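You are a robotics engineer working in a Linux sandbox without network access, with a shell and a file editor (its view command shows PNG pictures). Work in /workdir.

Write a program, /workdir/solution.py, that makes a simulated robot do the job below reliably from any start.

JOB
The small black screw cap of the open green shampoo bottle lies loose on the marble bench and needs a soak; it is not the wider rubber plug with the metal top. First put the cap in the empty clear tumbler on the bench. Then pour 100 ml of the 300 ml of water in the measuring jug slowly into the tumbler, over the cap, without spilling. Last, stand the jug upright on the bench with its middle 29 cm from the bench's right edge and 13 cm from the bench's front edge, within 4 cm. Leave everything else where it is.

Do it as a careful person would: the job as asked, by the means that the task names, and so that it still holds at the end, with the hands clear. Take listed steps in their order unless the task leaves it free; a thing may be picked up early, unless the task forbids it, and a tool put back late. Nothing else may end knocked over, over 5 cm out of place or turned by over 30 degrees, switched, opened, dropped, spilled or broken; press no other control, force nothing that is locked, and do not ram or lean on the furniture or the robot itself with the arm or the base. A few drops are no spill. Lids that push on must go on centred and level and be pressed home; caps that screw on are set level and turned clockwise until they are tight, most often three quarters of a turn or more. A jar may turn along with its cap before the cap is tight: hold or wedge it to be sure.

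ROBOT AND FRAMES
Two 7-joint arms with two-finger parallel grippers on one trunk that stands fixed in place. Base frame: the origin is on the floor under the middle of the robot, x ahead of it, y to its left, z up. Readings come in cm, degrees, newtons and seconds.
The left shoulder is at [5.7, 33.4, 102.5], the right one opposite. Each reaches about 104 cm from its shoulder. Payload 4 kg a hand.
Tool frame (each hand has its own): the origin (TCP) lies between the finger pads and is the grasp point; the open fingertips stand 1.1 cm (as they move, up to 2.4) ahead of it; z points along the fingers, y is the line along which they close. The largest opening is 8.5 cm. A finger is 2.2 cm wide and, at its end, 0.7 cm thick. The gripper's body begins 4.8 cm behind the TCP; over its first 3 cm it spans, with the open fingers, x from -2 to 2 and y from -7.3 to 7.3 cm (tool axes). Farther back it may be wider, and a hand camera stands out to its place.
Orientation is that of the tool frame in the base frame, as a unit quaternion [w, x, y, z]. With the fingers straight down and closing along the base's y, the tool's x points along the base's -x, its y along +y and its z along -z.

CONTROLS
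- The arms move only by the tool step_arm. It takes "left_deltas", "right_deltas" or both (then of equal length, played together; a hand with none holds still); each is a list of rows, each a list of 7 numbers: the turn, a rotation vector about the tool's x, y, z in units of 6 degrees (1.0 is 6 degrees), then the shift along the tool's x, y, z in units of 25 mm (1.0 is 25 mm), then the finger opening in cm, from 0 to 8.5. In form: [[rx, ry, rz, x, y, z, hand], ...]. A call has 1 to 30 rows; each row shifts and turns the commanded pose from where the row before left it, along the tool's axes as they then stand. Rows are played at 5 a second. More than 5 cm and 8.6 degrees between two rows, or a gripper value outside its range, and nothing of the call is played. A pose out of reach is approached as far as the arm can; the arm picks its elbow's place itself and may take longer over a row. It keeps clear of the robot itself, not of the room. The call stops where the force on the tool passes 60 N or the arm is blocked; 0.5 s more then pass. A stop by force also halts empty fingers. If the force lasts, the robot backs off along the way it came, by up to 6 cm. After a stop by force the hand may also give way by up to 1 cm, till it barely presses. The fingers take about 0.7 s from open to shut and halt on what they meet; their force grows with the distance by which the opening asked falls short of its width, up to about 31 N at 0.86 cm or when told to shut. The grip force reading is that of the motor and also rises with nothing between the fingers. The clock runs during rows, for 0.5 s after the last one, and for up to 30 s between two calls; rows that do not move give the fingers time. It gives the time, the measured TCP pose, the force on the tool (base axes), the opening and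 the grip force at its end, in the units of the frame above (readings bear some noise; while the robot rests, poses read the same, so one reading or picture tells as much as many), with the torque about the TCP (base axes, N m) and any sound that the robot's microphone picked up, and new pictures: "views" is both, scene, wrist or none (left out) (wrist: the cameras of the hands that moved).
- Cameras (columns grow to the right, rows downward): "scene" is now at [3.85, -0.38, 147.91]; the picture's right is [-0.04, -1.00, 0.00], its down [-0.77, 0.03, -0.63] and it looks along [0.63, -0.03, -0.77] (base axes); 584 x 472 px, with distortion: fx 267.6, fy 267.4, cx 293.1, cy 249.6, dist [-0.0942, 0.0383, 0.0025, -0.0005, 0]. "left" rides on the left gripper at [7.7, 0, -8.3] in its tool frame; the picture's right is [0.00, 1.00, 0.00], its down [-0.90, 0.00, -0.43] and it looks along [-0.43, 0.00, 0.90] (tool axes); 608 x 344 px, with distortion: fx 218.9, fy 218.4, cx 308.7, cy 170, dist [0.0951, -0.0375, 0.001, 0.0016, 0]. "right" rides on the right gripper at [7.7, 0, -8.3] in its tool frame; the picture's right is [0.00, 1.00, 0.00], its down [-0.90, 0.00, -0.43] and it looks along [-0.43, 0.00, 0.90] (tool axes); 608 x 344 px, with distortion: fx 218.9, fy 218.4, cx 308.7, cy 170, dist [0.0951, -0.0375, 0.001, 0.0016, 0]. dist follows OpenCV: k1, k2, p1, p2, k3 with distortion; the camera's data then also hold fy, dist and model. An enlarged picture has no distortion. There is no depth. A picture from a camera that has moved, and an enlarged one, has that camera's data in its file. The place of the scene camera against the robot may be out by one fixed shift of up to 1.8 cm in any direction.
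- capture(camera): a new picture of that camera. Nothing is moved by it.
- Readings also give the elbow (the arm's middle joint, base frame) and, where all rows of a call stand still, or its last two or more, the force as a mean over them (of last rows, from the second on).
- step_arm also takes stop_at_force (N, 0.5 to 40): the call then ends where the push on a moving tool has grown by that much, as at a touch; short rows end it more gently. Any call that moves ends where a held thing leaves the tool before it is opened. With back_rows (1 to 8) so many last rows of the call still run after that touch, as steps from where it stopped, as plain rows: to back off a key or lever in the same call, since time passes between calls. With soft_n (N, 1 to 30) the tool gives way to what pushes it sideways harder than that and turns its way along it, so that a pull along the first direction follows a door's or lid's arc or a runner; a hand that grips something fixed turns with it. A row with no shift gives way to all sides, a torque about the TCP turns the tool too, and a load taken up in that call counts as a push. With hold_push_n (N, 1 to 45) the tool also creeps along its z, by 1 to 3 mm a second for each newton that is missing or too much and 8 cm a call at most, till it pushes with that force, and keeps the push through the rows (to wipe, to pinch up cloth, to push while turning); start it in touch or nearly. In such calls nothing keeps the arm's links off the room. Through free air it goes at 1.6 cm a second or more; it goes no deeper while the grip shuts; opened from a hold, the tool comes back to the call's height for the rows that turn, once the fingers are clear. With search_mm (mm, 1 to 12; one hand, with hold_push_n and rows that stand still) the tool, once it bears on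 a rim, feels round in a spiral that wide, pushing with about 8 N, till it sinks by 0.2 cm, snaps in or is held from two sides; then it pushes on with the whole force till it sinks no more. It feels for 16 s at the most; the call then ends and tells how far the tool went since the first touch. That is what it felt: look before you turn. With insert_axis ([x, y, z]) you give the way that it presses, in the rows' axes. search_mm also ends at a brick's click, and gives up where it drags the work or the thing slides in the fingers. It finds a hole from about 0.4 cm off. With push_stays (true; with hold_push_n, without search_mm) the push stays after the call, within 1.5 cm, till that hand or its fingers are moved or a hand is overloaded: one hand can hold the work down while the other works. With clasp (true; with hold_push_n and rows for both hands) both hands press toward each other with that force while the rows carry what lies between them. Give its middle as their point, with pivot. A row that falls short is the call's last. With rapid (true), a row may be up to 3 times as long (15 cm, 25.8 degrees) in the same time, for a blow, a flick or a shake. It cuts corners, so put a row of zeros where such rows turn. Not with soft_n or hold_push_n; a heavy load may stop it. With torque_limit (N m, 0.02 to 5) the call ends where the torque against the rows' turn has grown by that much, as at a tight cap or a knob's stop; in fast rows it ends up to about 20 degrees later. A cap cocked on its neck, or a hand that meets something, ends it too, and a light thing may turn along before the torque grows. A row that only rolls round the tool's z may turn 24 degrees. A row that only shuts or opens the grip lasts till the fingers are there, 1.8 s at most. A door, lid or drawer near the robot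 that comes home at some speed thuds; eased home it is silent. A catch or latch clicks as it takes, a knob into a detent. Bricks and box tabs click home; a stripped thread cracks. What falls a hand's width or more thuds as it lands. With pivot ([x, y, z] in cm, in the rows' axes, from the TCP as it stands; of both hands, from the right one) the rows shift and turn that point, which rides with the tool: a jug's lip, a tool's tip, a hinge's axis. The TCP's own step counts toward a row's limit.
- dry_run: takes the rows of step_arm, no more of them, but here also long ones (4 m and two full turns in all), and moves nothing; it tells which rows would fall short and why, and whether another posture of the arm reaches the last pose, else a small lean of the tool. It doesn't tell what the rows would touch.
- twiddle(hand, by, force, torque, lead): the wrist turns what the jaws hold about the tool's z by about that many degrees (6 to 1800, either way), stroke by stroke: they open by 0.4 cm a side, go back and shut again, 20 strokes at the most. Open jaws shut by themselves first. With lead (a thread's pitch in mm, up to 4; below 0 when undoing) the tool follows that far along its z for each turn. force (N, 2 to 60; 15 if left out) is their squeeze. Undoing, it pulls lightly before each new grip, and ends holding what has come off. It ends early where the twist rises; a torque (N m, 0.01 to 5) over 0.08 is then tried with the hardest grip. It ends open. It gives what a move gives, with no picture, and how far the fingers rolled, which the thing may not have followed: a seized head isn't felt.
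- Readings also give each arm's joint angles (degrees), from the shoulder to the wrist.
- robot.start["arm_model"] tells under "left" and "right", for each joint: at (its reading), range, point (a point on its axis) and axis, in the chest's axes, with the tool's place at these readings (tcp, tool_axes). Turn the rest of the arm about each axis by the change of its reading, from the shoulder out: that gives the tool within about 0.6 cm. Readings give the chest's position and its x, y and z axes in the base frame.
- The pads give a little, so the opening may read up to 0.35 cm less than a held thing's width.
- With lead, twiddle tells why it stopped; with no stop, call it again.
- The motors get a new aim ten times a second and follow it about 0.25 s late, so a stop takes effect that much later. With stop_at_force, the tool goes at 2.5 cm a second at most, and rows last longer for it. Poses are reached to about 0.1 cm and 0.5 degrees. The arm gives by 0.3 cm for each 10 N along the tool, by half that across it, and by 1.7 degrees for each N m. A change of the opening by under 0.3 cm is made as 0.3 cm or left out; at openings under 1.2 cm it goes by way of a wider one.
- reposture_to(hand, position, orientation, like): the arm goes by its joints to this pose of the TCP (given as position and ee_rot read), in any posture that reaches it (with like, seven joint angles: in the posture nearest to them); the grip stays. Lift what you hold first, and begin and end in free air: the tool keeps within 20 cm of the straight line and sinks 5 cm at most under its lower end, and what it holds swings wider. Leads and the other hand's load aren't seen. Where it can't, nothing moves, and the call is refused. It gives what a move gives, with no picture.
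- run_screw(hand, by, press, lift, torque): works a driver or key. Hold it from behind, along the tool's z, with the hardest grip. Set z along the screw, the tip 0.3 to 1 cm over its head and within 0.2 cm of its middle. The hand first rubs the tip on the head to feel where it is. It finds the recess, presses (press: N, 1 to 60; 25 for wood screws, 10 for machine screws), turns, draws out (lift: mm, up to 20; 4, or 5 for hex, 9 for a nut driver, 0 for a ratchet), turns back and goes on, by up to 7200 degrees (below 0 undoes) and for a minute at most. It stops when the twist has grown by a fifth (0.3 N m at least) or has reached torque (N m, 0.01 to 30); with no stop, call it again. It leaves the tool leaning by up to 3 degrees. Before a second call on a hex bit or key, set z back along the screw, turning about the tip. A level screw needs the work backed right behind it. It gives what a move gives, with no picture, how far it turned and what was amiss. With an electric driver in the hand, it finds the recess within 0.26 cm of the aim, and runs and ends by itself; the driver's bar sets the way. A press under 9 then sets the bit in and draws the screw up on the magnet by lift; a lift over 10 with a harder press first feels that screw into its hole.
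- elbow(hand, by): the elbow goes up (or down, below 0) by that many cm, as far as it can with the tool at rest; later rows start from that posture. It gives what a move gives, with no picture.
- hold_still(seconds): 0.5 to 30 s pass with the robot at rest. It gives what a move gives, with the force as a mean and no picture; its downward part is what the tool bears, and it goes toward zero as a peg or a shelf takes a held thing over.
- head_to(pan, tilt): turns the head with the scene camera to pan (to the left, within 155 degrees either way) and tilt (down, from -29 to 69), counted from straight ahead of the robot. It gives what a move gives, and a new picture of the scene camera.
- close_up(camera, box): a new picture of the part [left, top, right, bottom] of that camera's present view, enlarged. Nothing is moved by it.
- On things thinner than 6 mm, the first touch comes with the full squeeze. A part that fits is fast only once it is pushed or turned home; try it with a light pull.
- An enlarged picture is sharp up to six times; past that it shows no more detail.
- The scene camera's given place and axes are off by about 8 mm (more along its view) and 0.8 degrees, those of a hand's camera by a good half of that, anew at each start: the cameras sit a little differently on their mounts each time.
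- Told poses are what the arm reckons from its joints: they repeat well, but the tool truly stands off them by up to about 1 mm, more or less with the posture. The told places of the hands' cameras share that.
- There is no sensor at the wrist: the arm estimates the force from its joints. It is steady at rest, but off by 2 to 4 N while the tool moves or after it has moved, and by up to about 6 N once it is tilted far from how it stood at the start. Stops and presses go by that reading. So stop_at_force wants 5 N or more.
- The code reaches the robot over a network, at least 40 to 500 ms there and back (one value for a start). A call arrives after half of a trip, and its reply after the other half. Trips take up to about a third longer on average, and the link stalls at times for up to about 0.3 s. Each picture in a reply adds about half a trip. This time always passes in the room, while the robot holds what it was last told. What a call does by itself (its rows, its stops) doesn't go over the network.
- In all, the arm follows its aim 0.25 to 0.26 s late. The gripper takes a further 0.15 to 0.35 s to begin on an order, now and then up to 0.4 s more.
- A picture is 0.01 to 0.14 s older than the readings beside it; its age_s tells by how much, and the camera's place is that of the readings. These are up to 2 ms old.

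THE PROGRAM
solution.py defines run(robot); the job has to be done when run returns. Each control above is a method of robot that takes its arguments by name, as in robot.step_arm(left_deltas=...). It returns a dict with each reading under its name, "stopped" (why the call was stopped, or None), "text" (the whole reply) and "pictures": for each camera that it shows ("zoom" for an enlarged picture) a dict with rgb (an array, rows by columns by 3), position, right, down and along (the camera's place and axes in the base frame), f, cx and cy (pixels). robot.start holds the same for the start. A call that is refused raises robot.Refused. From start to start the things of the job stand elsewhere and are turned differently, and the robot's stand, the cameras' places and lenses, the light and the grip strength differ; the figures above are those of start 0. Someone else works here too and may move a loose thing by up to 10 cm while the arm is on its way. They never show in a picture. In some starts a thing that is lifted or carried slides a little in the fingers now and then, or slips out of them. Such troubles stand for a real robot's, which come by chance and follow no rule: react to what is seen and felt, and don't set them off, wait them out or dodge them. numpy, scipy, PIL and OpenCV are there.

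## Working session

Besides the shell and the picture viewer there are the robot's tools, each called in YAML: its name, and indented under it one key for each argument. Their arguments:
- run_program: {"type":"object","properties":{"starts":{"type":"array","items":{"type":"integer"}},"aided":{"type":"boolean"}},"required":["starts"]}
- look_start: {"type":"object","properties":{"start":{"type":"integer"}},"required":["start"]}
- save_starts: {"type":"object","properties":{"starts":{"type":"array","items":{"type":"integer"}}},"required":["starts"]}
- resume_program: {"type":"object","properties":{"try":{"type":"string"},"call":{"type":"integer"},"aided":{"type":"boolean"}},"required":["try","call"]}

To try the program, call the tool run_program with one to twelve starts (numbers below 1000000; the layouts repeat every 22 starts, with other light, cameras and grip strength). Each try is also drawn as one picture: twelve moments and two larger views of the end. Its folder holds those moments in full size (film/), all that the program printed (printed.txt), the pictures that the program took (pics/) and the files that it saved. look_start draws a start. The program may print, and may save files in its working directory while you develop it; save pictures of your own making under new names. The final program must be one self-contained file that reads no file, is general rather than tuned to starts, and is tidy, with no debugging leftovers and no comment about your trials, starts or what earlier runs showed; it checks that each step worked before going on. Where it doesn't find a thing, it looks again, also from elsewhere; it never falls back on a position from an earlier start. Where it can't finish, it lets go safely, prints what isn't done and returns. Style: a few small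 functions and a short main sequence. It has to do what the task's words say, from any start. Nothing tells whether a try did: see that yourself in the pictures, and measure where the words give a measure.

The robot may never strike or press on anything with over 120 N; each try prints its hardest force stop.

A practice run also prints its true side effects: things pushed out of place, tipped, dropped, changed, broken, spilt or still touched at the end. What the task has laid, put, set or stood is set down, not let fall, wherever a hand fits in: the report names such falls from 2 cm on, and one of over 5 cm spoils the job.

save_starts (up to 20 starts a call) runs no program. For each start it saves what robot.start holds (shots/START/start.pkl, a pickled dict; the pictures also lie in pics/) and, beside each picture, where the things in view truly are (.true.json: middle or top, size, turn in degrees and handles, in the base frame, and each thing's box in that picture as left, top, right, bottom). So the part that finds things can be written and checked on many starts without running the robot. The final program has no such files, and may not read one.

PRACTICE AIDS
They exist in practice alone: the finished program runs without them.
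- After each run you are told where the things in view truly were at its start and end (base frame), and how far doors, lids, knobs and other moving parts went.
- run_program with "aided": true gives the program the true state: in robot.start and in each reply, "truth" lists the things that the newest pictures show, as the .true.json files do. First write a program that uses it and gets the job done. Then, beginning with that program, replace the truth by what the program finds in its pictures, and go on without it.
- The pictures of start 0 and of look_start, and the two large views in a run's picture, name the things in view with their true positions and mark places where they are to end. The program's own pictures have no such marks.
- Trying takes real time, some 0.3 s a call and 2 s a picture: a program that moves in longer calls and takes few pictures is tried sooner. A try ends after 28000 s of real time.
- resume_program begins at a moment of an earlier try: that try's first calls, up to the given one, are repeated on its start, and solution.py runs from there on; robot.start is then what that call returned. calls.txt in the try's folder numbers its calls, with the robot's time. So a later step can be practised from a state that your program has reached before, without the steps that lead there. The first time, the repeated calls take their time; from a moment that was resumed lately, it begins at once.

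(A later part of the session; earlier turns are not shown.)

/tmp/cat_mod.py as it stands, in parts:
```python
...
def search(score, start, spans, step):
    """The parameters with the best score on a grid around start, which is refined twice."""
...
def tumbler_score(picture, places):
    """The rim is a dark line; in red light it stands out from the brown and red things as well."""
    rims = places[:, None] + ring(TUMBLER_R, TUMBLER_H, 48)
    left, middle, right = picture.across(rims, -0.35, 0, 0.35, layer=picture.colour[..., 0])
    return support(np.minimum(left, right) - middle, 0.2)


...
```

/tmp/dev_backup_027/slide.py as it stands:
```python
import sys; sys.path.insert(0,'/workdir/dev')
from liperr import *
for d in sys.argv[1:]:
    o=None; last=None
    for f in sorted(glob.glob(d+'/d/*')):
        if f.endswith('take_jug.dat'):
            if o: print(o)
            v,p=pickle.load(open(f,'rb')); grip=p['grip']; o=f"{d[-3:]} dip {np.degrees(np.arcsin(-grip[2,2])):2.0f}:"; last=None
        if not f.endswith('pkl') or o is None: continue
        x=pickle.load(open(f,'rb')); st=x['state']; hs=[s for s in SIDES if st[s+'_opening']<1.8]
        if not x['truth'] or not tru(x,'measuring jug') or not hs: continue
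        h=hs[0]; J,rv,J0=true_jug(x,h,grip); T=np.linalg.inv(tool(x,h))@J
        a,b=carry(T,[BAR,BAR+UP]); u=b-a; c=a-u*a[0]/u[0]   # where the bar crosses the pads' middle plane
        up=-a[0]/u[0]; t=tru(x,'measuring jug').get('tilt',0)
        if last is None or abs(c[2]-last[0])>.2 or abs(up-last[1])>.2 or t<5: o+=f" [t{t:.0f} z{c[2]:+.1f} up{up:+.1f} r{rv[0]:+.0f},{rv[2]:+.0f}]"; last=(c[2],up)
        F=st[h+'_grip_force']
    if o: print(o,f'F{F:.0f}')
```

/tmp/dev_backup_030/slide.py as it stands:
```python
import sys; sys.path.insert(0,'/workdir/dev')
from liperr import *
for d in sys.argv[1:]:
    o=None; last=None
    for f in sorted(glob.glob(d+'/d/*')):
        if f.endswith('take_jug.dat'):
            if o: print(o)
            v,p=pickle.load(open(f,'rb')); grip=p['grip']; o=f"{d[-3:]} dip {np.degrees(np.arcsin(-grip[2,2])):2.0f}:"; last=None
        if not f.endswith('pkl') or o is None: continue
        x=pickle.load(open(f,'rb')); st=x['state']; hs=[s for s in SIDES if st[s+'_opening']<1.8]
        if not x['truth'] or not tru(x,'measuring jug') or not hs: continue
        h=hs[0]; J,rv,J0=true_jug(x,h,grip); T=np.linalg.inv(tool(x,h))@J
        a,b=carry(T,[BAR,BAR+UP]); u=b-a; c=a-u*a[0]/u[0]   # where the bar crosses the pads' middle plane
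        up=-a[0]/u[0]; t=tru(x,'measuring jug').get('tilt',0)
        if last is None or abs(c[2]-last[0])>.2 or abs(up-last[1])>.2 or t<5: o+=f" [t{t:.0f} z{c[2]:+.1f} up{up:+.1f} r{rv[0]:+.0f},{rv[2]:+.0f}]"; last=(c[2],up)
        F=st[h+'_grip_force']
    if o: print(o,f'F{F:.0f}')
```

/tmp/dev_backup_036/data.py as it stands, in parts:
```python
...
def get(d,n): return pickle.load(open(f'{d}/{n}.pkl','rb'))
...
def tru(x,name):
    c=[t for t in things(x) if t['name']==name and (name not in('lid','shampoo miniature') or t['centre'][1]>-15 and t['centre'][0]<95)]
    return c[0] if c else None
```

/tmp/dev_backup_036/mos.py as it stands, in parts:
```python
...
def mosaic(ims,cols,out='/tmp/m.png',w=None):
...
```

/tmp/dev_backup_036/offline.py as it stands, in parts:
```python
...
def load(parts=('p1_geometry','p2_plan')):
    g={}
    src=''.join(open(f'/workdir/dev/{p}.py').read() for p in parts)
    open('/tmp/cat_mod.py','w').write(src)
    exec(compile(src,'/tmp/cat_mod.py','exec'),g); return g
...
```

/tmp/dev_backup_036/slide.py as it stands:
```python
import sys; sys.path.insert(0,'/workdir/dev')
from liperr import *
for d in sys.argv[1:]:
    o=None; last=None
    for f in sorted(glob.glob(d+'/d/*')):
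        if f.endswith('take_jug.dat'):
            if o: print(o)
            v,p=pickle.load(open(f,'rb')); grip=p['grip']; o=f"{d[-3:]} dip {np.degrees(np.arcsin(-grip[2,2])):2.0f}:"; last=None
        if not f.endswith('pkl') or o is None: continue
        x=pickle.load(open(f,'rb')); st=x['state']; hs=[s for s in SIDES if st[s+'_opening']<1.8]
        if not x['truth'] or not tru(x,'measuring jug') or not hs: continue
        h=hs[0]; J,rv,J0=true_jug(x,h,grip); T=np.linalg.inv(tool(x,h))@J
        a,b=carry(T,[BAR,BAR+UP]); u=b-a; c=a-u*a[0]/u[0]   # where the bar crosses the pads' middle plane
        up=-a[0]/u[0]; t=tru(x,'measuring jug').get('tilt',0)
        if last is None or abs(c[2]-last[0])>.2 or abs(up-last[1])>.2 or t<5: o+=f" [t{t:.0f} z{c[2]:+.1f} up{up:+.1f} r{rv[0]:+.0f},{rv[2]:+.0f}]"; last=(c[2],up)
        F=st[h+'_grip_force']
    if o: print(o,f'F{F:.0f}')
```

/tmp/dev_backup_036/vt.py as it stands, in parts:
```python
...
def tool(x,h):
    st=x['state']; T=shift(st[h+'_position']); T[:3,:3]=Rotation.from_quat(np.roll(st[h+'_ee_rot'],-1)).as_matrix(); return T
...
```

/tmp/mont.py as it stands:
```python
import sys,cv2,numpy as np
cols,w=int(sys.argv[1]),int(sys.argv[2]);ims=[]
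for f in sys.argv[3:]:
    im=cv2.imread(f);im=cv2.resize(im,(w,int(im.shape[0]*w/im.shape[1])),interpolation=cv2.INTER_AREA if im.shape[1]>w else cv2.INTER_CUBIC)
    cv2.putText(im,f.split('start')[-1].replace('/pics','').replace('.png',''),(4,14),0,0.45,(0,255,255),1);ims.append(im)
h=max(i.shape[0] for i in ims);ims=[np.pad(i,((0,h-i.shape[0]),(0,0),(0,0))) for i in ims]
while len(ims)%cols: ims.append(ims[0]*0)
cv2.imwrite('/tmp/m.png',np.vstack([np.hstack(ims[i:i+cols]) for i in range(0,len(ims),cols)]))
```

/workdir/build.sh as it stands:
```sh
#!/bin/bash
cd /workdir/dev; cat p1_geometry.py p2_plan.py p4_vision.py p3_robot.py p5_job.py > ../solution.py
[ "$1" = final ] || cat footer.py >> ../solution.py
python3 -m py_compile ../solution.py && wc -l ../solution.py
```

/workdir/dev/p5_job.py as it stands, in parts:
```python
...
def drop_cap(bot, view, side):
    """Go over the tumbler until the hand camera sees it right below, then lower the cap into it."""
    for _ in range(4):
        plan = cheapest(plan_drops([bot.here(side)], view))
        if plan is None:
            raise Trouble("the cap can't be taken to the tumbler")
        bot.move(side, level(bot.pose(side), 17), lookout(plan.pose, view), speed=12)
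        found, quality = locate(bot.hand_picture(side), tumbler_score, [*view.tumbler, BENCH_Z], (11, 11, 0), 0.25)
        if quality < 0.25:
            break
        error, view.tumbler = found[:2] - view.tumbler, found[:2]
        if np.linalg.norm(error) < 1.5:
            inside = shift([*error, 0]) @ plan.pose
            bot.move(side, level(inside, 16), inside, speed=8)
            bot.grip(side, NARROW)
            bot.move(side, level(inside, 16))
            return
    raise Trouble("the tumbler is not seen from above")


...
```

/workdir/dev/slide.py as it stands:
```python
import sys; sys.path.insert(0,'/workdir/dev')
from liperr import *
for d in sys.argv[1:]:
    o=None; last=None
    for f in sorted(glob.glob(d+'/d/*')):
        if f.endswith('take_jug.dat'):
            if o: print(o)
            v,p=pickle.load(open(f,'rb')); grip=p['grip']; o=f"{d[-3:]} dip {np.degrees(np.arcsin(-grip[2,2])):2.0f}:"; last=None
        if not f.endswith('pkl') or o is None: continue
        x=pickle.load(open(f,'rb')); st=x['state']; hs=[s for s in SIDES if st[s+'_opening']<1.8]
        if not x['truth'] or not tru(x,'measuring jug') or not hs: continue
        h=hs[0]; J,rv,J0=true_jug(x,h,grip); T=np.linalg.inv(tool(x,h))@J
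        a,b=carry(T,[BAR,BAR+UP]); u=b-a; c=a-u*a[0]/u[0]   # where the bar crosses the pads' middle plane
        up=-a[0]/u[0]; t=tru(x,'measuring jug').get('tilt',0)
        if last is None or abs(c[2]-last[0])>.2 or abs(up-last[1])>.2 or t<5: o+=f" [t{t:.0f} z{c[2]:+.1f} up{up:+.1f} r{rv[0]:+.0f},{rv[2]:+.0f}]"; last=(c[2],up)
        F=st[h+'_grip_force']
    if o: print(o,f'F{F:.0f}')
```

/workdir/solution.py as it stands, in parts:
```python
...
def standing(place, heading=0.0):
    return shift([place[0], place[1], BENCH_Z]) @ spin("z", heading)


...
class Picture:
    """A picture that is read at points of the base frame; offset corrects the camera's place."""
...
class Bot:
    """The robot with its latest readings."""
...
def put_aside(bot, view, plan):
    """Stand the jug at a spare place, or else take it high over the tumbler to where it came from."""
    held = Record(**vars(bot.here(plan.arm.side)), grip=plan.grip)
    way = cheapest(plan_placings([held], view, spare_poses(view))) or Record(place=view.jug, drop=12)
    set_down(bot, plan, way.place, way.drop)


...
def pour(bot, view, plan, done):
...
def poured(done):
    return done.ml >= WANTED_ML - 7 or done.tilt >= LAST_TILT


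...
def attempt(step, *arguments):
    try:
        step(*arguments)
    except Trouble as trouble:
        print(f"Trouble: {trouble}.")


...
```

```bash
cd /workdir && export OMP_NUM_THREADS=1 && rm -rf /tmp/faults; for s in 296 311 242 250; do echo == $s; grep -h "FAULT\|> take_jug\|correct_grip\|fit_held\|TROUBLE" runs/039_start$s/log.txt | cut -c1-170; done; python3 dev/slide.py runs/039_* | cut -c1-220
```

```text
== 296
[   0.0     0] FAULT steep /workdir/runs/039_start296
[  54.6    99] 31 > take_jug (cost=65.47 lift=7.50 heading=75 drop=3 side=left gdip=36.00 place=[ 79.12 -24.55  80.  ]@40)
[  83.1   148] 44 fit_held_jug () -> ([79.97  5.55 87.18]@74, 0.48)
[  93.6   163] 45 correct_grip bar [-0.04 -0.27 -0.08] yaw -0.9
[  98.4   193] 47 fit_held_jug () -> ([77.63  4.17 89.32]@71, 0.49)
[ 109.6   222] 48 correct_grip bar [-0.01 -0.05 -0.19] yaw -3.4
[ 135.4   420] 75 fit_held_jug () -> ([ 78.95 -24.78  82.3 ]@39, 0.49)
[ 145.3   438] 76 correct_grip bar [ 0.02 -0.3  -0.7 ] yaw -4.8
== 311
[   0.0     0] FAULT steep /workdir/runs/039_start311
[  62.4   123] 31 > take_jug (cost=142.39 drop=3 side=left gdip=36.00 place=[85.31 11.41 80.  ]@-70)
[ 102.6   191] 43 fit_held_jug () -> ([86.02 12.04 82.05]@-71, 0.46)
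[ 113.7   205] 44 correct_grip bar [ 0.01  0.97 -0.58] yaw -1.5
[ 133.3   264] 54 > take_jug (cost=53.74 drop=7.50 side=left gdip=25.00 place=[85.31 35.39 80.  ]@-70)
[ 184.4   324] 66 fit_held_jug () -> ([85.59 35.67 87.16]@-71, 0.50)
[ 186.9   327] 67 correct_grip bar [-0.08  0.03 -0.12] yaw -1.1
[ 205.6   364] 77 > take_jug (cost=21.71 lift=3 heading=240 drop=12 side=left gdip=3.00 place=[ 77.71 -20.63  80.  ]@-120)
[ 238.2   402] 90 fit_held_jug () -> ([76.01 19.72 83.13]@-119, 0.55)
[ 240.9   405] 91 correct_grip bar [-0.18 -0.22 -0.11] yaw 0.8
[ 245.7   424] 93 fit_held_jug () -> ([77.18 21.48 89.03]@-118, 0.54)
[ 248.2   438] 94 correct_grip bar [-0.07 -0.23 -0.33] yaw 2.6
[ 280.5   668] 120 fit_held_jug () -> ([ 77.98 -20.28  92.29]@-120, 0.60)
[ 283.2   671] 121 correct_grip bar [ 0.09 -0.13  0.01] yaw 2.8
== 242
[   0.0     0] FAULT steep /workdir/runs/039_start242
[  58.7   122] 31 > take_jug (cost=140.09 drop=3 side=right gdip=36.00 place=[ 80.2  -11.54  80.  ]@-70)
[  94.2   190] 43 fit_held_jug () -> ([ 80.19 -11.1   82.42]@-71, 0.48)
[ 105.0   203] 44 correct_grip bar [-0.06  0.53 -0.07] yaw -1.1
[ 121.9   256] 55 > take_jug (cost=62.84 drop=7.50 side=right gdip=14.00 place=[ 80.2  -23.54  80.  ]@-100)
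[ 164.0   308] 67 fit_held_jug () -> ([ 80.84 -23.37  87.4 ]@-99, 0.55)
[ 166.2   312] 68 correct_grip bar [-0.07 -0.1   0.08] yaw 0.4
[ 185.0   350] 78 > take_jug (cost=30.98 lift=7.50 heading=210 drop=12 side=left gdip=3.00 place=[ 72.6  -31.58  80.  ]@-120)
[ 216.2   388] 91 fit_held_jug () -> ([77.73 11.91 87.47]@-148, 0.64)
[ 218.7   391] 92 correct_grip bar [-0.09 -0.24  0.19] yaw 1.4
[ 223.4   406] 94 fit_held_jug () -> ([79.53 13.12 89.51]@-150, 0.56)
[ 225.4   418] 95 correct_grip bar [-0.11 -0.3   0.24] yaw 1.4
[ 253.6   633] 120 fit_held_jug () -> ([ 71.84 -31.44  91.95]@-116, 0.55)
[ 256.5   638] 121 correct_grip bar [ 0.03 -1.78  0.05] yaw 5.8
== 250
[   0.0     0] FAULT steep /workdir/runs/039_start250
[  43.4    72] 20 next_step TROUBLE the left hand did not arrive: stopped in row 17 (left hand): the held thing left the tool; the commanded pose is now the measured one
[  97.6   180] 56 > take_jug (cost=85.32 lift=3 heading=75 drop=3 side=left gdip=36.00 place=[ 79.63 -23.51  80.  ]@40)
[ 130.2   235] 69 fit_held_jug () -> ([70.14 -6.37 81.94]@72, 0.44)
[ 140.5   248] 70 correct_grip bar [ 0.03 -0.29 -0.67] yaw -2.5
[ 145.2   271] 72 fit_held_jug () -> ([68.44 -8.05 89.18]@74, 0.45)
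[ 155.7   299] 73 correct_grip bar [-0.06 -0.29 -0.86] yaw -3.6
[ 178.3   483] 98 fit_held_jug () -> ([ 79.35 -23.67  82.76]@40, 0.53)
[ 181.3   490] 99 correct_grip bar [-0.01 -0.3  -0.91] yaw -4.2
242 dip 36: [t1 z+0.6 up-1.5 r+0,-1]
242 dip 14: [t1 z-0.1 up-0.4 r-0,-0]
242 dip  3: [t0 z-0.1 up-0.2 r+0,+1] [t0 z-0.1 up-0.3 r+0,+1] [t55 z-0.7 up-0.5 r-1,+3] [t2 z-2.0 up-0.3 r-1,+6] F29
250 dip 36: [t2 z+0.0 up-0.9 r+1,-1] [t2 z+0.2 up-0.9 r+2,-1] [t53 z-0.1 up-0.5 r+0,-2] [t4 z-0.2 up-0.2 r+2,-4] F44
296 dip 36: [t1 z+0.1 up-1.1 r-1,+1] [t1 z+0.1 up-1.1 r-1,+1] [t53 z+0.0 up-0.9 r+0,-3] [t62 z+0.1 up-0.5 r+0,-3] [t4 z-0.0 up+0.0 r-2,-3] F22
311 dip 36: [t0 z+1.0 up-1.7 r-0,-3]
311 dip 25: [t1 z-0.1 up-0.8 r-0,-1]
311 dip  3: [t1 z-0.4 up-0.1 r-1,+1] [t1 z-0.4 up-0.1 r-1,+1] [t3 z-0.9 up-0.4 r+2,+4] F29
```

```bash
cd /workdir && ./build.sh >/dev/null && cat >> solution.py <<'E'

def run(robot):
    D = '/workdir/runs/037_start296/d/'; x = _pk.load(open(D + '043_left.pkl', 'rb'))
    class Fake: start = {**_pk.load(open('/workdir/shots/10/start.pkl', 'rb')), **x['state']}
    bot = Bot(Fake); bot.robot = robot; _B[0] = bot
    bot.opening['left'] = 0; bot.at_jug = True; bot.head_offset = x['offset']; bot.hand_offsets = x['hand']
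    bot.head = Picture(_pk.load(open(D + '027_scene.pkl', 'rb'))['pic'])
    v, p = _pk.load(open(D + '031_take_jug.dat', 'rb')); view = Record(**v); plan = Record(**p, arm=bot.arms['left'])
    view.jug = standing((70.48, 1.72), 90); done = Record(cap=True, ml=0.0, tilt=0.0, jug=False)
    mv = bot.move
    def skip(*a, **k): bot.move = mv
    bot.move = skip
    def first():
        try: pour(bot, view, plan, done)
        except Trouble:
            put_aside(bot, view, plan); raise
    attempt(first); attempt(withdraw, bot)
    for _ in range(5):
        attempt(next_step, bot, done, view.failed_pours); attempt(withdraw, bot)
        if poured(done) and done.jug: break
    print(done); robot.head_to(pan=150, tilt=-20)
E
ls runs/037_start296/d | grep -n "scene\|dat" | head -6
```

```text
1:003_scene.pkl
5:007_pick_cap.dat
15:027_scene.pkl
19:031_take_jug.dat
26:041_pour.dat
37:063_set_down.dat
```

resume_program:
  try: "037_start296"
  call: 42
  aided: true

```text
start 296: the program crashed; ended at 86 s after 0 calls; force stops 0; side effects: jug is still touched; picture: runs/040_start296/film.png
truly, at the start (base frame, cm): lid middle [77.0, 29.0, 80.8], turned -90.0 degrees; tumbler middle [82.0, 18.7, 84.6], turned -158.0 degrees; measuring jug middle [70.6, -0.6, 87.3], turned -90.0 degrees; front strip top [77.8, 2.2, 80.0], turned -90.0 degrees; bathroom door middle [32.5, 87.1, 100.4], turned to 0.0 degrees (shut 0.0, open 88.0)
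truly, at the end (base frame, cm): tumbler middle [82.0, 18.7, 84.6], turned -158.0 degrees; measuring jug middle [79.9, 2.8, 93.1], turned -123.0 degrees; front strip top [77.8, 2.2, 80.0], turned -90.0 degrees; empty soap box flap middle [93.5, -24.2, 80.4], turned to 62.0 degrees (shut 0.0, open 88.0); empty soap box middle [93.7, -27.5, 80.8], turned -87.0 degrees; glass cloth middle [104.5, -14.7, 81.1], its own corners [[98.4, -8.6, 80.3], [98.0, -9.7, 80.8], [96.6, -10.6, 81.1], [98.7, -8.5, 81.8]], 28% lying open; shower cap box middle [100.5, -26.5, 80.8], turned -94.0 degrees; soap wrapper middle [103.4, -32.0, 80.7], its own corners [[100.5, -29.5, 80.0], [100.4, -34.3, 80.0], [106.4, -34.5, 80.0], [106.5, -29.6, 80.0]], 70% lying open; soap box middle [108.5, -26.5, 80.8], turned -84.0 degrees
truly, parts that move: bathroom door turns from 0 (shut) to 88 (open) degrees: 0 at the start, 0 to 0 on the way, 0 at the end; empty soap box flap turns from 0 (shut) to 88 (open) degrees: 62 at the start, 62 to 62 on the way, 62 at the end
Traceback (most recent call last):
  File "solution.py", line 1204, in run
    attempt(first); attempt(withdraw, bot)
    ~~~~~~~^^^^^^^
  File "solution.py", line 1078, in attempt
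    step(*arguments)
    ~~~~^^^^^^^^^^^^
  File "solution.py", line 1201, in first
    try: pour(bot, view, plan, done)
         ~~~~^^^^^^^^^^^^^^^^^^^^^^^
  File "solution.py", line 1126, in g
    _log(_n[0], '>', name, _brief([a[i] for i in args])); _pk.dump([x for x in a[1:] if not isinstance(x, Bot)] and [{q: v for q, v in vars(x).items() if q != 'arm'} if isinstance(x, Record) else x for x in a[1:]], open(f'd/{_n[0]:03d}_{name}.dat', 'wb')); return f(*a, **k)
                                                                                                                                                                                                                       ~~~~^^^^^^^^^^^^^^^^^^^^^^^^^^^^^^^^^^^
FileNotFoundError: [Errno 2] No such file or directory: 'd/000_pour.dat'
```

```bash
cd /workdir && sed -i "s#^    D = '/workdir/runs/037#    _os.makedirs('d', exist_ok=True); D = '/workdir/runs/037#" solution.py && cp solution.py /tmp/harness296.py
```

```text
(no output)
```

resume_program:
  try: "037_start296"
  call: 42
  aided: true

```text
start 296: the program ran to its end; ended at 422 s after 121 calls; force stops 0; side effects: none; picture: runs/041_start296/film.png
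truly, at the start (base frame, cm): lid middle [77.0, 29.0, 80.8], turned -90.0 degrees; tumbler middle [82.0, 18.7, 84.6], turned -158.0 degrees; measuring jug middle [70.6, -0.6, 87.3], turned -90.0 degrees; front strip top [77.8, 2.2, 80.0], turned -90.0 degrees; bathroom door middle [32.5, 87.1, 100.4], turned to 0.0 degrees (shut 0.0, open 88.0)
truly, at the end (base frame, cm): tumbler middle [82.0, 18.7, 84.6], turned -158.0 degrees; measuring jug middle [76.8, -26.2, 87.3], turned -137.0 degrees; front strip top [77.8, 2.2, 80.0], turned -90.0 degrees; bathroom door middle [32.5, 87.1, 100.4], turned to 0.0 degrees (shut 0.0, open 88.0)
truly, parts that move: bathroom door turns from 0 (shut) to 88 (open) degrees: 0 at the start, 0 to 0 on the way, 0 at the end; empty soap box flap turns from 0 (shut) to 88 (open) degrees: 62 at the start, 62 to 62 on the way, 62 at the end; shower cap box flap turns from 0 (shut) to 88 (open) degrees: 0 at the start, 0 to 0 on the way, 0 at the end; soap box flap turns from 0 (shut) to 88 (open) degrees: 0 at the start, 0 to 0 on the way, 0 at the end
Trouble: the jug has twisted in the fingers.
namespace(cap=True, ml=np.float64(102.0840000000001), tilt=np.float64(72.9049904761905), jug=np.True_)
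```

```bash
cd /workdir && export OMP_NUM_THREADS=1; grep -h "> \|correct_grip\|fit_held\|TROUBLE\|STOP\|survey\|put_aside" runs/041_start296/log.txt | grep -v "locate\|tip \|water_vol\|pad_off\|withdraw\|confirm_t\|fit_jug" | cut -c1-170; python3 - <<'E'
import sys; sys.path.insert(0,'/workdir/dev')
from vt import *
for f in sorted(glob.glob('/workdir/runs/041_start296/d/0[0-2]*.pkl')):
    x=pickle.load(open(f,'rb')); j=x['truth'] and tru(x,'measuring jug')
    if j: print(f[-13:],j['centre'],j.get('tilt',0),j['yaw'])
E
```

```text
[  84.6    16] 0 > pour ()
[  84.6    29] 2 fit_held_jug () -> ([79.41  4.69 86.11]@56, 0.61)
[ 100.2    44] 3 correct_grip bar [-0.08 -0.04 -0.32] yaw -19.0
[ 100.9    47] 4 > set_down ([85.07 -0.46 80.  ]@70, 3)
[ 103.6    52] 6 fit_held_jug () -> ([83.13  0.06 82.7 ]@78, 0.64)
[ 107.3    57] 7 correct_grip bar [-0.03 -0.18 -0.51] yaw -11.3
[ 111.8    63] STOP 9 step_arm stopped in row 14 (left hand): the force on the tool changed by as much as was asked; the commanded pose now lies on the row's line, as far
[ 113.7    64] 10 put_aside () -> None
[ 126.0    88] 17 survey () -> (tumbler=[82.13 18.57] goal=[ 78.07 -25.46] jug=[84.43 -0.28 80.  ]@74)
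[ 126.0   112] 17 > take_jug (cost=56.08 drop=3 side=left gdip=3.00 place=[80.07 -6.46 80.  ]@70)
[ 174.4   163] 27 > set_down ([80.27 -6.46 80.  ]@70, 3)
[ 176.7   186] 29 fit_held_jug () -> ([80.45 -6.68 82.98]@70, 0.50)
[ 193.1   211] 30 correct_grip bar [-0.16  0.03  0.09] yaw -0.1
[ 198.2   221] STOP 32 step_arm stopped in row 14 (left hand): the force on the tool changed by as much as was asked; the commanded pose now lies on the row's line, as fa
[ 200.1   224] 33 next_step (ml=0.00 tilt=-3.00) -> None
[ 212.8   255] 40 survey () -> (tumbler=[82.13 18.54] goal=[ 78.07 -25.46] jug=[80.02 -6.42 80.  ]@70)
[ 212.8   288] 40 > take_jug (cost=47.81 lift=3 heading=90 drop=3 side=left gdip=36.00 place=[ 78.99 -24.68  80.  ]@40)
[ 268.8   342] 50 > pour ()
[ 271.7   367] 53 fit_held_jug () -> ([82.28  5.36 82.74]@88, 0.49)
[ 289.1   394] 54 correct_grip bar [-0.03  0.12  0.04] yaw -2.0
[ 293.8   413] 56 fit_held_jug () -> ([83.09  3.14 89.15]@89, 0.51)
[ 297.7   452] 57 correct_grip bar [ 0.   -0.01 -0.24] yaw -2.5
[ 321.0   832] 84 > set_down ([ 79.02 -24.72  80.  ]@40, 3)
[ 325.8   855] 86 fit_held_jug () -> ([ 79.41 -25.23  82.4 ]@38, 0.50)
[ 342.2   880] 87 correct_grip bar [ 0.02 -0.21 -0.71] yaw -4.7
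[ 347.4   893] 90 next_step (ml=102.08 tilt=72.90) -> None
[ 356.8   934] 97 survey () -> (tumbler=[82.13 18.54] goal=[ 78.07 -25.46] jug=[ 77.77 -23.18  80.  ]@49)
[ 356.8   936] 97 > take_jug (cost=8.17 drop=3 side=left gdip=3.00 place=[ 78.99 -24.68  80.  ]@40)
[ 387.0   972] 107 > set_down ([ 79.05 -24.84  80.  ]@40, 3)
[ 388.8   977] 109 fit_held_jug () -> ([ 79.63 -25.39  83.12]@38, 0.52)
[ 391.6   981] 110 correct_grip bar [ 0.08 -0.15  0.12] yaw -1.5
[ 395.9   988] STOP 112 step_arm stopped in row 14 (left hand): the force on the tool changed by as much as was asked; the commanded pose now lies on the row's line, as f
[ 397.8   990] 113 next_step (ml=102.08 tilt=72.90) -> None
[ 409.2  1022] 120 survey () -> (tumbler=[82.13 18.54] goal=[ 78.07 -25.46] jug=[ 78.43 -24.39  80.  ]@43)
[ 409.2  1023] 120 next_step (ml=102.08 tilt=72.90) -> None
/001_zoom.pkl [79.9, 2.8, 93.1] 14 -123.0
/002_left.pkl [79.9, 2.8, 93.1] 14 -123.0
/006_left.pkl [83.4, -2.3, 89.6] 5 -102.0
013_scene.pkl [83.9, -2.6, 87.3] 0 -105.0
/014_zoom.pkl [83.9, -2.6, 87.3] 0 -105.0
/015_zoom.pkl [83.9, -2.6, 87.3] 0 -105.0
/016_zoom.pkl [83.9, -2.6, 87.3] 0 -105.0
/017_zoom.pkl [83.9, -2.6, 87.3] 0 -105.0
/020_zoom.pkl [83.9, -2.6, 87.3] 0 -105.0
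/021_zoom.pkl [83.9, -2.6, 87.3] 0 -105.0
/023_zoom.pkl [83.9, -2.6, 87.3] 0 -105.0
/024_zoom.pkl [83.9, -2.6, 87.3] 0 -105.0
/025_left.pkl [83.9, -2.6, 87.3] 0 -105.0
/029_left.pkl [79.4, -8.8, 90.0] 0 -110.0
```

```bash
cd /workdir && export OMP_NUM_THREADS=1; for d in runs/037_* runs/039_*; do echo -n "${d: -3}: "; grep -A1 "grip .* 0 [12]\.[0-9]" $d/log.txt | grep "locate (tumbler" | sed 's/.*-> //' | tr '\n' ' '; echo; done; ./build.sh final; awk 'length>120{print FILENAME": "FNR}' solution.py; python3 -m pyflakes solution.py 2>&1 | head; python3 -c "import ast;ast.parse(open('solution.py').read())"; grep -n "open(\|import " solution.py; cp solution.py /tmp/solution_final_042.py; rm -rf /tmp/dev_backup_042; cp -r dev /tmp/dev_backup_042
```

```text
236: ([71.86 -7.3  80.  ], 0.6279368) 
296: ([82.19 18.53 80.  ], 0.7815469) 
298: ([65.33 13.82 80.  ], 0.5656152) 
300: ([79.52 22.41 80.  ], 0.807456) 
302: ([71.62 -7.01 80.  ], 0.69533795) 
306: ([65.91 14.44 80.  ], 0.5417109) 
242: ([66.37  5.52 80.  ], 0.46771613) 
250: ([73.11  6.49 80.  ], 0.5436802) 
296: ([82.26 18.56 80.  ], 0.8105998) 
311: ([69.57  8.43 80.  ], 0.38875142) 
1092 ../solution.py
python3.13: No module named pyflakes
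5:from itertools import cycle, product
6:from types import SimpleNamespace as Record
8:import cv2
9:import numpy as np
10:from scipy import ndimage
11:from scipy.spatial import cKDTree
12:from scipy.spatial.transform import Rotation
```

```bash
cd /workdir && export OMP_NUM_THREADS=1; cat > /tmp/t45.py <<'E'
import sys; sys.path.insert(0,'/workdir/dev')
from vt import *
import re
ims=[]
for d in ['039_start311','039_start242','039_start250','037_start306','037_start298','037_start236']:
    L=open(f'/workdir/runs/{d}/log.txt').read().split('\n')
    n=[int(L[i+1].split(']')[1].split()[0]) for i,l in enumerate(L) if re.search(r'grip \w+ 0 [12]\.\d',l) and 'locate (tumbler' in L[i+1]][0]
    f=glob.glob(f'/workdir/runs/{d}/d/{n:03d}_*.pkl')[0]; x=pickle.load(open(f,'rb')); h=f.split('_')[-1][:-4]; T=tool(x,h)
    P=Picture(x['pic'],T[:3,:3]@x['hand'][h][0]); c=np.array([*tru(x,'tumbler')['centre'][:2],80])
    g=c+np.array([(a,b,0) for a in np.arange(-11,11,.25) for b in np.arange(-11,11,.25)]); s=tumbler_score(P,g); far=np.linalg.norm(g-c,axis=1)>1.5
    print(d,'dip',round(np.degrees(np.arcsin(-T[2,2]))),'true',s[~far].max().round(2),'false',s[far].max().round(2),(g-c)[far][s[far].argmax()]); ims.append(x['pic']['rgb'][...,::-1].copy())
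mosaic(ims,3,w=420)
E
python3 /tmp/t45.py
```

```text
039_start311 dip 86 true 0.24 false 0.08 [-1.25  6.25  0.  ]
039_start242 dip 86 true 0.41 false 0.15 [-1.25  7.25  0.  ]
039_start250 dip 78 true 0.52 false 0.06 [-5.5   0.25  0.  ]
037_start306 dip 86 true 0.41 false 0.17 [-2.75  6.75  0.  ]
037_start298 dip 86 true 0.52 false 0.11 [-10.5  -2.5   0. ]
037_start236 dip 70 true 0.48 false 0.06 [-7.  -1.5  0. ]
```

View /tmp/m.png

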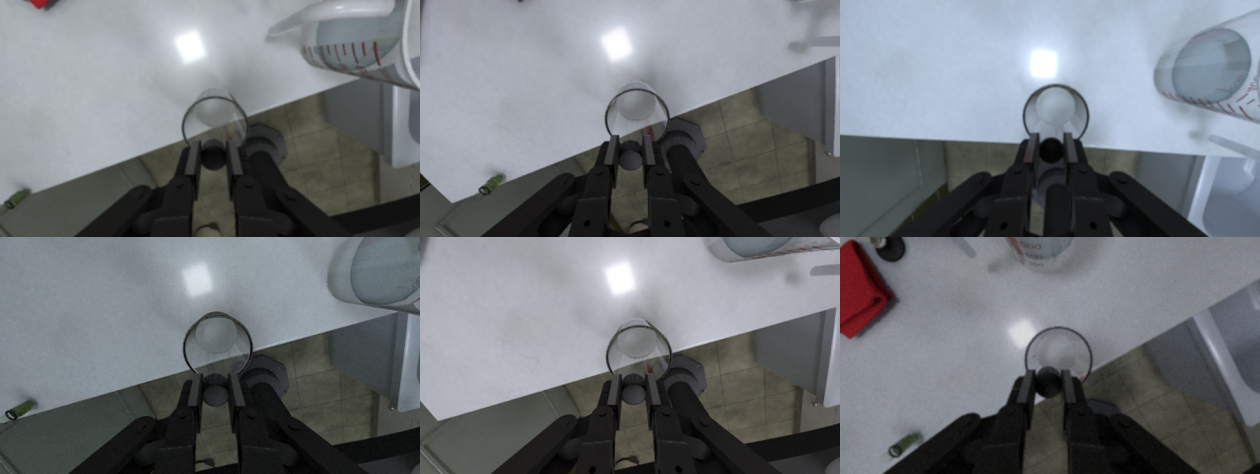

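```bash
cd /workdir && sed -i 's/\[\*view.tumbler, BENCH_Z\], (11, 11, 0), 0.25)/[*view.tumbler, BENCH_Z], (11, 11, 0), 0.15)/' dev/p5_job.py && grep -n "(11, 11, 0)" dev/p5_job.py && ./build.sh final && cp solution.py /tmp/solution_final_042.py && cp dev/*.py /tmp/dev_backup_042/ && tail -5 solution.py
```

```text
78:    found, quality = locate(picture, score, [*place, BENCH_Z], (11, 11, 0))
121:        found, quality = locate(bot.hand_picture(side), tumbler_score, [*view.tumbler, BENCH_Z], (11, 11, 0), 0.15)
1092 ../solution.py
        if done.cap and poured(done) and done.jug:
            break
    print("The cap is in the tumbler." if done.cap else "NOT DONE: the cap is not in the tumbler.")
    print("About" if abs(done.ml - WANTED_ML) < 15 else "NOT DONE: about", f"{done.ml:.0f} ml have been poured.")
    print("The jug stands at its place." if done.jug else "NOT DONE: the jug is not at its place.")
```

run_program:
  starts: [320,321,322,323,324,325,326,327,328,329,330]

```text
start 320: the program ran to its end; ended at 291 s after 109 calls; force stops 0; side effects: none; picture: runs/042_start320/film.png
truly, at the start (base frame, cm): lid middle [72.0, 29.0, 80.8], turned -90.0 degrees; tumbler middle [65.2, 13.8, 84.6], turned -143.0 degrees; measuring jug middle [74.3, -5.0, 87.3], turned -147.0 degrees; front strip top [72.8, 2.2, 80.0], turned -90.0 degrees; bathroom door middle [27.5, 87.1, 100.4], turned to 0.0 degrees (shut 0.0, open 88.0); door knob middle [57.4, 86.5, 98.5], turned to -0.0 degrees (shut 0.0, open 60.0)
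truly, at the end (base frame, cm): tumbler middle [65.2, 13.8, 84.6], turned -143.0 degrees; measuring jug middle [74.7, -25.8, 87.3], turned -39.0 degrees; front strip top [72.8, 2.2, 80.0], turned -90.0 degrees; bathroom door middle [27.5, 87.1, 100.4], turned to 0.0 degrees (shut 0.0, open 88.0); door knob middle [57.4, 86.5, 98.5], turned to -0.0 degrees (shut 0.0, open 60.0)
truly, parts that move: bathroom door turns from 0 (shut) to 88 (open) degrees: 0 at the start, 0 to 0 on the way, 0 at the end; door knob turns from 0 (shut) to 60 (open) degrees: -0 at the start, -0 to -0 on the way, -0 at the end; spray trigger turns from 0 (shut) to 20 (open) degrees: -0 at the start, -0 to -0 on the way, -0 at the end; empty soap box flap turns from 0 (shut) to 88 (open) degrees: 62 at the start, 62 to 62 on the way, 62 at the end; shower cap box flap turns from 0 (shut) to 88 (open) degrees: 0 at the start, 0 to 0 on the way, 0 at the end; soap box flap turns from 0 (shut) to 88 (open) degrees: 0 at the start, 0 to 0 on the way, 0 at the end
The cap is in the tumbler.
About 100 ml have been poured.
The jug stands at its place.

start 321: the program ran to its end; ended at 168 s after 88 calls; force stops 0; side effects: none; picture: runs/042_start321/film.png
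truly, at the start (base frame, cm): lid middle [72.0, 29.0, 80.8], turned -90.0 degrees; tumbler middle [72.1, 18.8, 84.6], turned 44.0 degrees; measuring jug middle [76.6, -9.8, 87.3], turned 45.0 degrees; front strip top [72.8, 2.3, 80.0], turned -90.0 degrees
truly, at the end (base frame, cm): tumbler middle [72.1, 18.8, 84.6], turned 44.0 degrees; measuring jug middle [74.6, -24.9, 87.3], turned 39.0 degrees; front strip top [72.8, 2.3, 80.0], turned -90.0 degrees; bathroom door middle [27.5, 87.1, 100.4], turned to 0.0 degrees (shut 0.0, open 88.0); door knob middle [57.4, 86.5, 98.5], turned to -0.0 degrees (shut 0.0, open 60.0)
truly, parts that move: bathroom door turns from 0 (shut) to 88 (open) degrees: 0 at the start, 0 to 0 on the way, 0 at the end; door knob turns from 0 (shut) to 60 (open) degrees: -0 at the start, -0 to -0 on the way, -0 at the end; spray trigger turns from 0 (shut) to 20 (open) degrees: -0 at the start, -0 to -0 on the way, -0 at the end; empty soap box flap turns from 0 (shut) to 88 (open) degrees: 62 at the start, 62 to 62 on the way, 62 at the end; shower cap box flap turns from 0 (shut) to 88 (open) degrees: 0 at the start, 0 to 0 on the way, 0 at the end; soap box flap turns from 0 (shut) to 88 (open) degrees: 0 at the start, 0 to 0 on the way, 0 at the end
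The cap is in the tumbler.
About 97 ml have been poured.
The jug stands at its place.

start 322: the program ran to its end; ended at 181 s after 86 calls; force stops 0; side effects: none; picture: runs/042_start322/film.png
truly, at the start (base frame, cm): lid middle [77.0, 34.0, 80.8], turned -90.0 degrees; tumbler middle [79.5, 22.6, 84.6], turned -129.0 degrees; measuring jug middle [77.7, -7.7, 87.3], turned 75.0 degrees; front strip top [77.8, 7.2, 80.0], turned -90.0 degrees
truly, at the end (base frame, cm): tumbler middle [79.5, 22.6, 84.6], turned -129.0 degrees; measuring jug middle [79.2, -19.9, 87.3], turned 62.0 degrees; front strip top [77.8, 7.2, 80.0], turned -90.0 degrees; bathroom door middle [32.5, 92.1, 100.4], turned to 0.0 degrees (shut 0.0, open 88.0)
truly, parts that move: bathroom door turns from 0 (shut) to 88 (open) degrees: 0 at the start, 0 to 0 on the way, 0 at the end; spray trigger turns from 0 (shut) to 20 (open) degrees: -0 at the start, -0 to -0 on the way, -0 at the end; empty soap box flap turns from 0 (shut) to 88 (open) degrees: 62 at the start, 62 to 62 on the way, 62 at the end; shower cap box flap turns from 0 (shut) to 88 (open) degrees: 0 at the start, 0 to 0 on the way, 0 at the end; soap box flap turns from 0 (shut) to 88 (open) degrees: 0 at the start, 0 to 0 on the way, 0 at the end
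The cap is in the tumbler.
About 102 ml have been poured.
The jug stands at its place.

start 323: the program ran to its end; ended at 362 s after 108 calls; force stops 0; side effects: none; picture: runs/042_start323/film.png
truly, at the start (base frame, cm): lid middle [77.0, 34.0, 80.8], turned -90.0 degrees; tumbler middle [74.8, 44.3, 84.6], turned 37.0 degrees; measuring jug middle [83.5, -7.2, 87.3], turned -161.0 degrees; front strip top [77.8, 7.2, 80.0], turned -90.0 degrees
truly, at the end (base frame, cm): tumbler middle [74.8, 44.3, 84.6], turned 37.0 degrees; measuring jug middle [77.5, -19.5, 87.3], turned -115.0 degrees; front strip top [77.8, 7.2, 80.0], turned -90.0 degrees; bathroom door middle [32.5, 92.1, 100.4], turned to 0.0 degrees (shut 0.0, open 88.0)
truly, parts that move: bathroom door turns from 0 (shut) to 88 (open) degrees: 0 at the start, 0 to 0 on the way, 0 at the end; spray trigger turns from 0 (shut) to 20 (open) degrees: -0 at the start, -0 to -0 on the way, -0 at the end; empty soap box flap turns from 0 (shut) to 88 (open) degrees: 62 at the start, 62 to 62 on the way, 62 at the end; shower cap box flap turns from 0 (shut) to 88 (open) degrees: 0 at the start, 0 to 0 on the way, 0 at the end; soap box flap turns from 0 (shut) to 88 (open) degrees: 0 at the start, 0 to 0 on the way, 0 at the end
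The cap is in the tumbler.
About 102 ml have been poured.
The jug stands at its place.

start 324: the program ran to its end; ended at 412 s after 162 calls; force stops 0; side effects: none; picture: runs/042_start324/film.png
truly, at the start (base frame, cm): lid middle [77.0, 29.0, 80.8], turned -90.0 degrees; tumbler middle [71.7, -7.1, 84.6], turned -129.0 degrees; measuring jug middle [88.6, -11.9, 87.3], turned 86.0 degrees; front strip top [77.8, 2.3, 80.0], turned -90.0 degrees; bathroom door middle [32.5, 87.1, 100.4], turned to 0.0 degrees (shut 0.0, open 88.0)
truly, at the end (base frame, cm): tumbler middle [71.7, -7.1, 84.6], turned -129.0 degrees; measuring jug middle [78.8, -24.0, 87.3], turned 79.0 degrees; front strip top [77.8, 2.3, 80.0], turned -90.0 degrees; bathroom door middle [32.5, 87.1, 100.4], turned to 0.0 degrees (shut 0.0, open 88.0)
truly, parts that move: bathroom door turns from 0 (shut) to 88 (open) degrees: 0 at the start, 0 to 0 on the way, 0 at the end; spray trigger turns from 0 (shut) to 20 (open) degrees: -0 at the start, -0 to -0 on the way, -0 at the end; empty soap box flap turns from 0 (shut) to 88 (open) degrees: 62 at the start, 62 to 62 on the way, 62 at the end; shower cap box flap turns from 0 (shut) to 88 (open) degrees: 0 at the start, 0 to 0 on the way, 0 at the end; soap box flap turns from 0 (shut) to 88 (open) degrees: 0 at the start, 0 to 0 on the way, 0 at the end
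Trouble: the left hand did not arrive: stopped in row 15 (left hand): the held thing left the tool; the commanded pose is now the measured one.
Trouble: the left hand did not arrive: stopped in row 6 (left hand): the held thing left the tool; the commanded pose is now the measured one.
Trouble: the jug has twisted in the fingers.
The cap is in the tumbler.
About 107 ml have been poured.
The jug stands at its place.

start 325: the program ran to its end; ended at 230 s after 86 calls; force stops 0; side effects: none; picture: runs/042_start325/film.png
truly, at the start (base frame, cm): lid middle [72.0, 24.0, 80.8], turned -90.0 degrees; tumbler middle [77.9, 14.2, 84.6], turned -102.0 degrees; measuring jug middle [70.3, -10.2, 87.3], turned -57.0 degrees; front strip top [72.8, -2.8, 80.0], turned -90.0 degrees
truly, at the end (base frame, cm): lid middle [78.2, 15.1, 83.3], turned -96.0 degrees; tumbler middle [77.9, 14.2, 84.6], turned -102.0 degrees; measuring jug middle [73.7, -31.5, 87.3], turned -56.0 degrees; front strip top [72.8, -2.8, 80.0], turned -90.0 degrees; bathroom door middle [27.5, 82.1, 100.4], turned to 0.0 degrees (shut 0.0, open 88.0); door knob middle [57.4, 81.5, 98.5], turned to -0.0 degrees (shut 0.0, open 60.0)
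truly, parts that move: bathroom door turns from 0 (shut) to 88 (open) degrees: 0 at the start, 0 to 0 on the way, 0 at the end; door knob turns from 0 (shut) to 60 (open) degrees: -0 at the start, -0 to -0 on the way, -0 at the end; spray trigger turns from 0 (shut) to 20 (open) degrees: -0 at the start, -0 to -0 on the way, -0 at the end; empty soap box flap turns from 0 (shut) to 88 (open) degrees: 62 at the start, 62 to 62 on the way, 62 at the end; shower cap box flap turns from 0 (shut) to 88 (open) degrees: 0 at the start, 0 to 0 on the way, 0 at the end; soap box flap turns from 0 (shut) to 88 (open) degrees: 0 at the start, 0 to 0 on the way, 0 at the end
The cap is in the tumbler.
About 100 ml have been poured.
The jug stands at its place.

start 326: the program ran to its end; ended at 292 s after 111 calls; force stops 0; side effects: none; picture: runs/042_start326/film.png
truly, at the start (base frame, cm): lid middle [77.0, 24.0, 80.8], turned -90.0 degrees; tumbler middle [72.3, 16.7, 84.6], turned 172.0 degrees; measuring jug middle [75.2, -1.5, 87.3], turned -134.0 degrees
truly, at the end (base frame, cm): tumbler middle [72.3, 16.7, 84.6], turned 172.0 degrees; measuring jug middle [78.4, -30.7, 87.3], turned -78.0 degrees; front strip top [77.8, -2.7, 80.0], turned -90.0 degrees; bathroom door middle [32.5, 82.1, 100.4], turned to 0.0 degrees (shut 0.0, open 88.0); door knob middle [62.4, 81.5, 98.5], turned to -0.0 degrees (shut 0.0, open 60.0)
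truly, parts that move: bathroom door turns from 0 (shut) to 88 (open) degrees: 0 at the start, 0 to 0 on the way, 0 at the end; door knob turns from 0 (shut) to 60 (open) degrees: -0 at the start, -0 to -0 on the way, -0 at the end; spray trigger turns from 0 (shut) to 20 (open) degrees: -0 at the start, -0 to -0 on the way, -0 at the end; empty soap box flap turns from 0 (shut) to 88 (open) degrees: 62 at the start, 62 to 62 on the way, 62 at the end; shower cap box flap turns from 0 (shut) to 88 (open) degrees: 0 at the start, 0 to 0 on the way, 0 at the end; soap box flap turns from 0 (shut) to 88 (open) degrees: 0 at the start, 0 to 0 on the way, 0 at the end
The cap is in the tumbler.
About 96 ml have been poured.
The jug stands at its place.

start 327: the program ran to its end; ended at 353 s after 132 calls; force stops 0; side effects: none; picture: runs/042_start327/film.png
truly, at the start (base frame, cm): lid middle [72.0, 34.0, 80.8], turned -90.0 degrees; tumbler middle [75.4, 41.8, 84.6], turned 21.0 degrees; measuring jug middle [70.1, 0.3, 87.3], turned -129.0 degrees; front strip top [72.8, 7.2, 80.0], turned -90.0 degrees
truly, at the end (base frame, cm): tumbler middle [75.4, 41.8, 84.6], turned 21.0 degrees; measuring jug middle [72.9, -20.2, 87.3], turned -137.0 degrees; front strip top [72.8, 7.2, 80.0], turned -90.0 degrees; bathroom door middle [27.5, 92.1, 100.4], turned to 0.0 degrees (shut 0.0, open 88.0)
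truly, parts that move: bathroom door turns from 0 (shut) to 88 (open) degrees: 0 at the start, 0 to 0 on the way, 0 at the end; spray trigger turns from 0 (shut) to 20 (open) degrees: -0 at the start, -0 to -0 on the way, -0 at the end; empty soap box flap turns from 0 (shut) to 88 (open) degrees: 62 at the start, 62 to 62 on the way, 62 at the end; shower cap box flap turns from 0 (shut) to 88 (open) degrees: 0 at the start, 0 to 0 on the way, 0 at the end; soap box flap turns from 0 (shut) to 88 (open) degrees: 0 at the start, 0 to 0 on the way, 0 at the end
The cap is in the tumbler.
About 96 ml have been poured.
The jug stands at its place.

start 328: the program ran to its end; ended at 233 s after 86 calls; force stops 0; side effects: none; picture: runs/042_start328/film.png
truly, at the start (base frame, cm): lid middle [72.0, 34.0, 80.8], turned -90.0 degrees; tumbler middle [65.8, 14.4, 84.6], turned -95.0 degrees; measuring jug middle [67.8, -10.0, 87.3], turned -108.0 degrees; front strip top [72.8, 7.2, 80.0], turned -90.0 degrees
truly, at the end (base frame, cm): lid middle [66.1, 14.9, 83.4], turned -108.0 degrees; tumbler middle [65.8, 14.4, 84.6], turned -95.0 degrees; measuring jug middle [74.3, -20.4, 87.3], turned -39.0 degrees; front strip top [72.8, 7.2, 80.0], turned -90.0 degrees; bathroom door middle [27.5, 92.1, 100.4], turned to 0.0 degrees (shut 0.0, open 88.0); shampoo miniature middle [63.1, 52.4, 82.7], turned -61.0 degrees
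truly, parts that move: bathroom door turns from 0 (shut) to 88 (open) degrees: 0 at the start, 0 to 0 on the way, 0 at the end; spray trigger turns from 0 (shut) to 20 (open) degrees: -0 at the start, -0 to -0 on the way, -0 at the end; empty soap box flap turns from 0 (shut) to 88 (open) degrees: 62 at the start, 62 to 62 on the way, 62 at the end; shower cap box flap turns from 0 (shut) to 88 (open) degrees: 0 at the start, 0 to 0 on the way, 0 at the end; soap box flap turns from 0 (shut) to 88 (open) degrees: 0 at the start, 0 to 0 on the way, 0 at the end
The cap is in the tumbler.
About 103 ml have been poured.
The jug stands at its place.

start 329: the program ran to its end; ended at 467 s after 176 calls; force stops 0; side effects: none; picture: runs/042_start329/film.png
truly, at the start (base frame, cm): lid middle [77.0, 34.0, 80.8], turned -90.0 degrees; tumbler middle [74.6, 24.5, 84.6], turned -74.0 degrees; measuring jug middle [81.0, 6.5, 87.3], turned -63.0 degrees; front strip top [77.8, 7.2, 80.0], turned -90.0 degrees; bathroom door middle [32.5, 92.1, 100.4], turned to 0.0 degrees (shut 0.0, open 88.0)
truly, at the end (base frame, cm): tumbler middle [83.4, 25.1, 84.6], turned -71.0 degrees; measuring jug middle [77.0, -20.2, 87.3], turned -136.0 degrees; front strip top [77.8, 7.2, 80.0], turned -90.0 degrees; bathroom door middle [32.5, 92.1, 100.4], turned to 0.0 degrees (shut 0.0, open 88.0)
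truly, parts that move: bathroom door turns from 0 (shut) to 88 (open) degrees: 0 at the start, 0 to 0 on the way, 0 at the end; spray trigger turns from 0 (shut) to 20 (open) degrees: -0 at the start, -0 to -0 on the way, -0 at the end; empty soap box flap turns from 0 (shut) to 88 (open) degrees: 62 at the start, 62 to 62 on the way, 62 at the end; shower cap box flap turns from 0 (shut) to 88 (open) degrees: 0 at the start, 0 to 0 on the way, 0 at the end; soap box flap turns from 0 (shut) to 88 (open) degrees: 0 at the start, 0 to 0 on the way, 0 at the end
Trouble: the tumbler has moved.
Trouble: the jug could not be tipped: the hand fell short.
The cap is in the tumbler.
About 102 ml have been poured.
The jug stands at its place.

start 330: the program ran to its end; ended at 253 s after 111 calls; force stops 0; side effects: none; picture: runs/042_start330/film.png
truly, at the start (base frame, cm): lid middle [72.0, 24.0, 80.8], turned -90.0 degrees; tumbler middle [66.2, 5.6, 84.6], turned 119.0 degrees; measuring jug middle [72.5, -20.8, 87.3], turned 158.0 degrees; front strip top [72.8, -2.7, 80.0], turned -90.0 degrees; bathroom door middle [27.5, 82.1, 100.4], turned to 0.0 degrees (shut 0.0, open 88.0); door knob middle [57.4, 81.5, 98.5], turned to -0.0 degrees (shut 0.0, open 60.0)
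truly, at the end (base frame, cm): tumbler middle [66.2, 5.6, 84.6], turned 119.0 degrees; measuring jug middle [74.3, -29.1, 87.3], turned 59.0 degrees; front strip top [72.8, -2.7, 80.0], turned -90.0 degrees; bathroom door middle [27.5, 82.1, 100.4], turned to 0.0 degrees (shut 0.0, open 88.0); door knob middle [57.4, 81.5, 98.5], turned to -0.0 degrees (shut 0.0, open 60.0)
truly, parts that move: bathroom door turns from 0 (shut) to 88 (open) degrees: 0 at the start, 0 to 0 on the way, 0 at the end; door knob turns from 0 (shut) to 60 (open) degrees: -0 at the start, -0 to -0 on the way, -0 at the end; spray trigger turns from 0 (shut) to 20 (open) degrees: -0 at the start, -0 to -0 on the way, -0 at the end; soap box flap turns from 0 (shut) to 88 (open) degrees: 0 at the start, 0 to 0 on the way, 0 at the end; shower cap box flap turns from 0 (shut) to 88 (open) degrees: 0 at the start, 0 to 0 on the way, 0 at the end
The cap is in the tumbler.
About 104 ml have been poured.
The jug stands at its place.
```

```bash
cd /workdir && export OMP_NUM_THREADS=1; cat /tmp/ends.py; python3 /tmp/ends.py runs/042_start3*
```

```text
import sys,glob,json,cv2,numpy as np,subprocess
files=[]
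for d in sys.argv[1:]:
    zs=sorted(glob.glob(d+'/pics/*_zoom.json'))
    fs=[json.load(open(z)) for z in zs]
    f=np.array([x.get('f',x.get('fx')) for x in fs])
    k=[i for i in range(len(f)) if f[i]>0.93*f.max()][-1]
    files.append(zs[k].replace('.json','.png'))
subprocess.run(['python3','/tmp/mont.py','4','360']+files)
```

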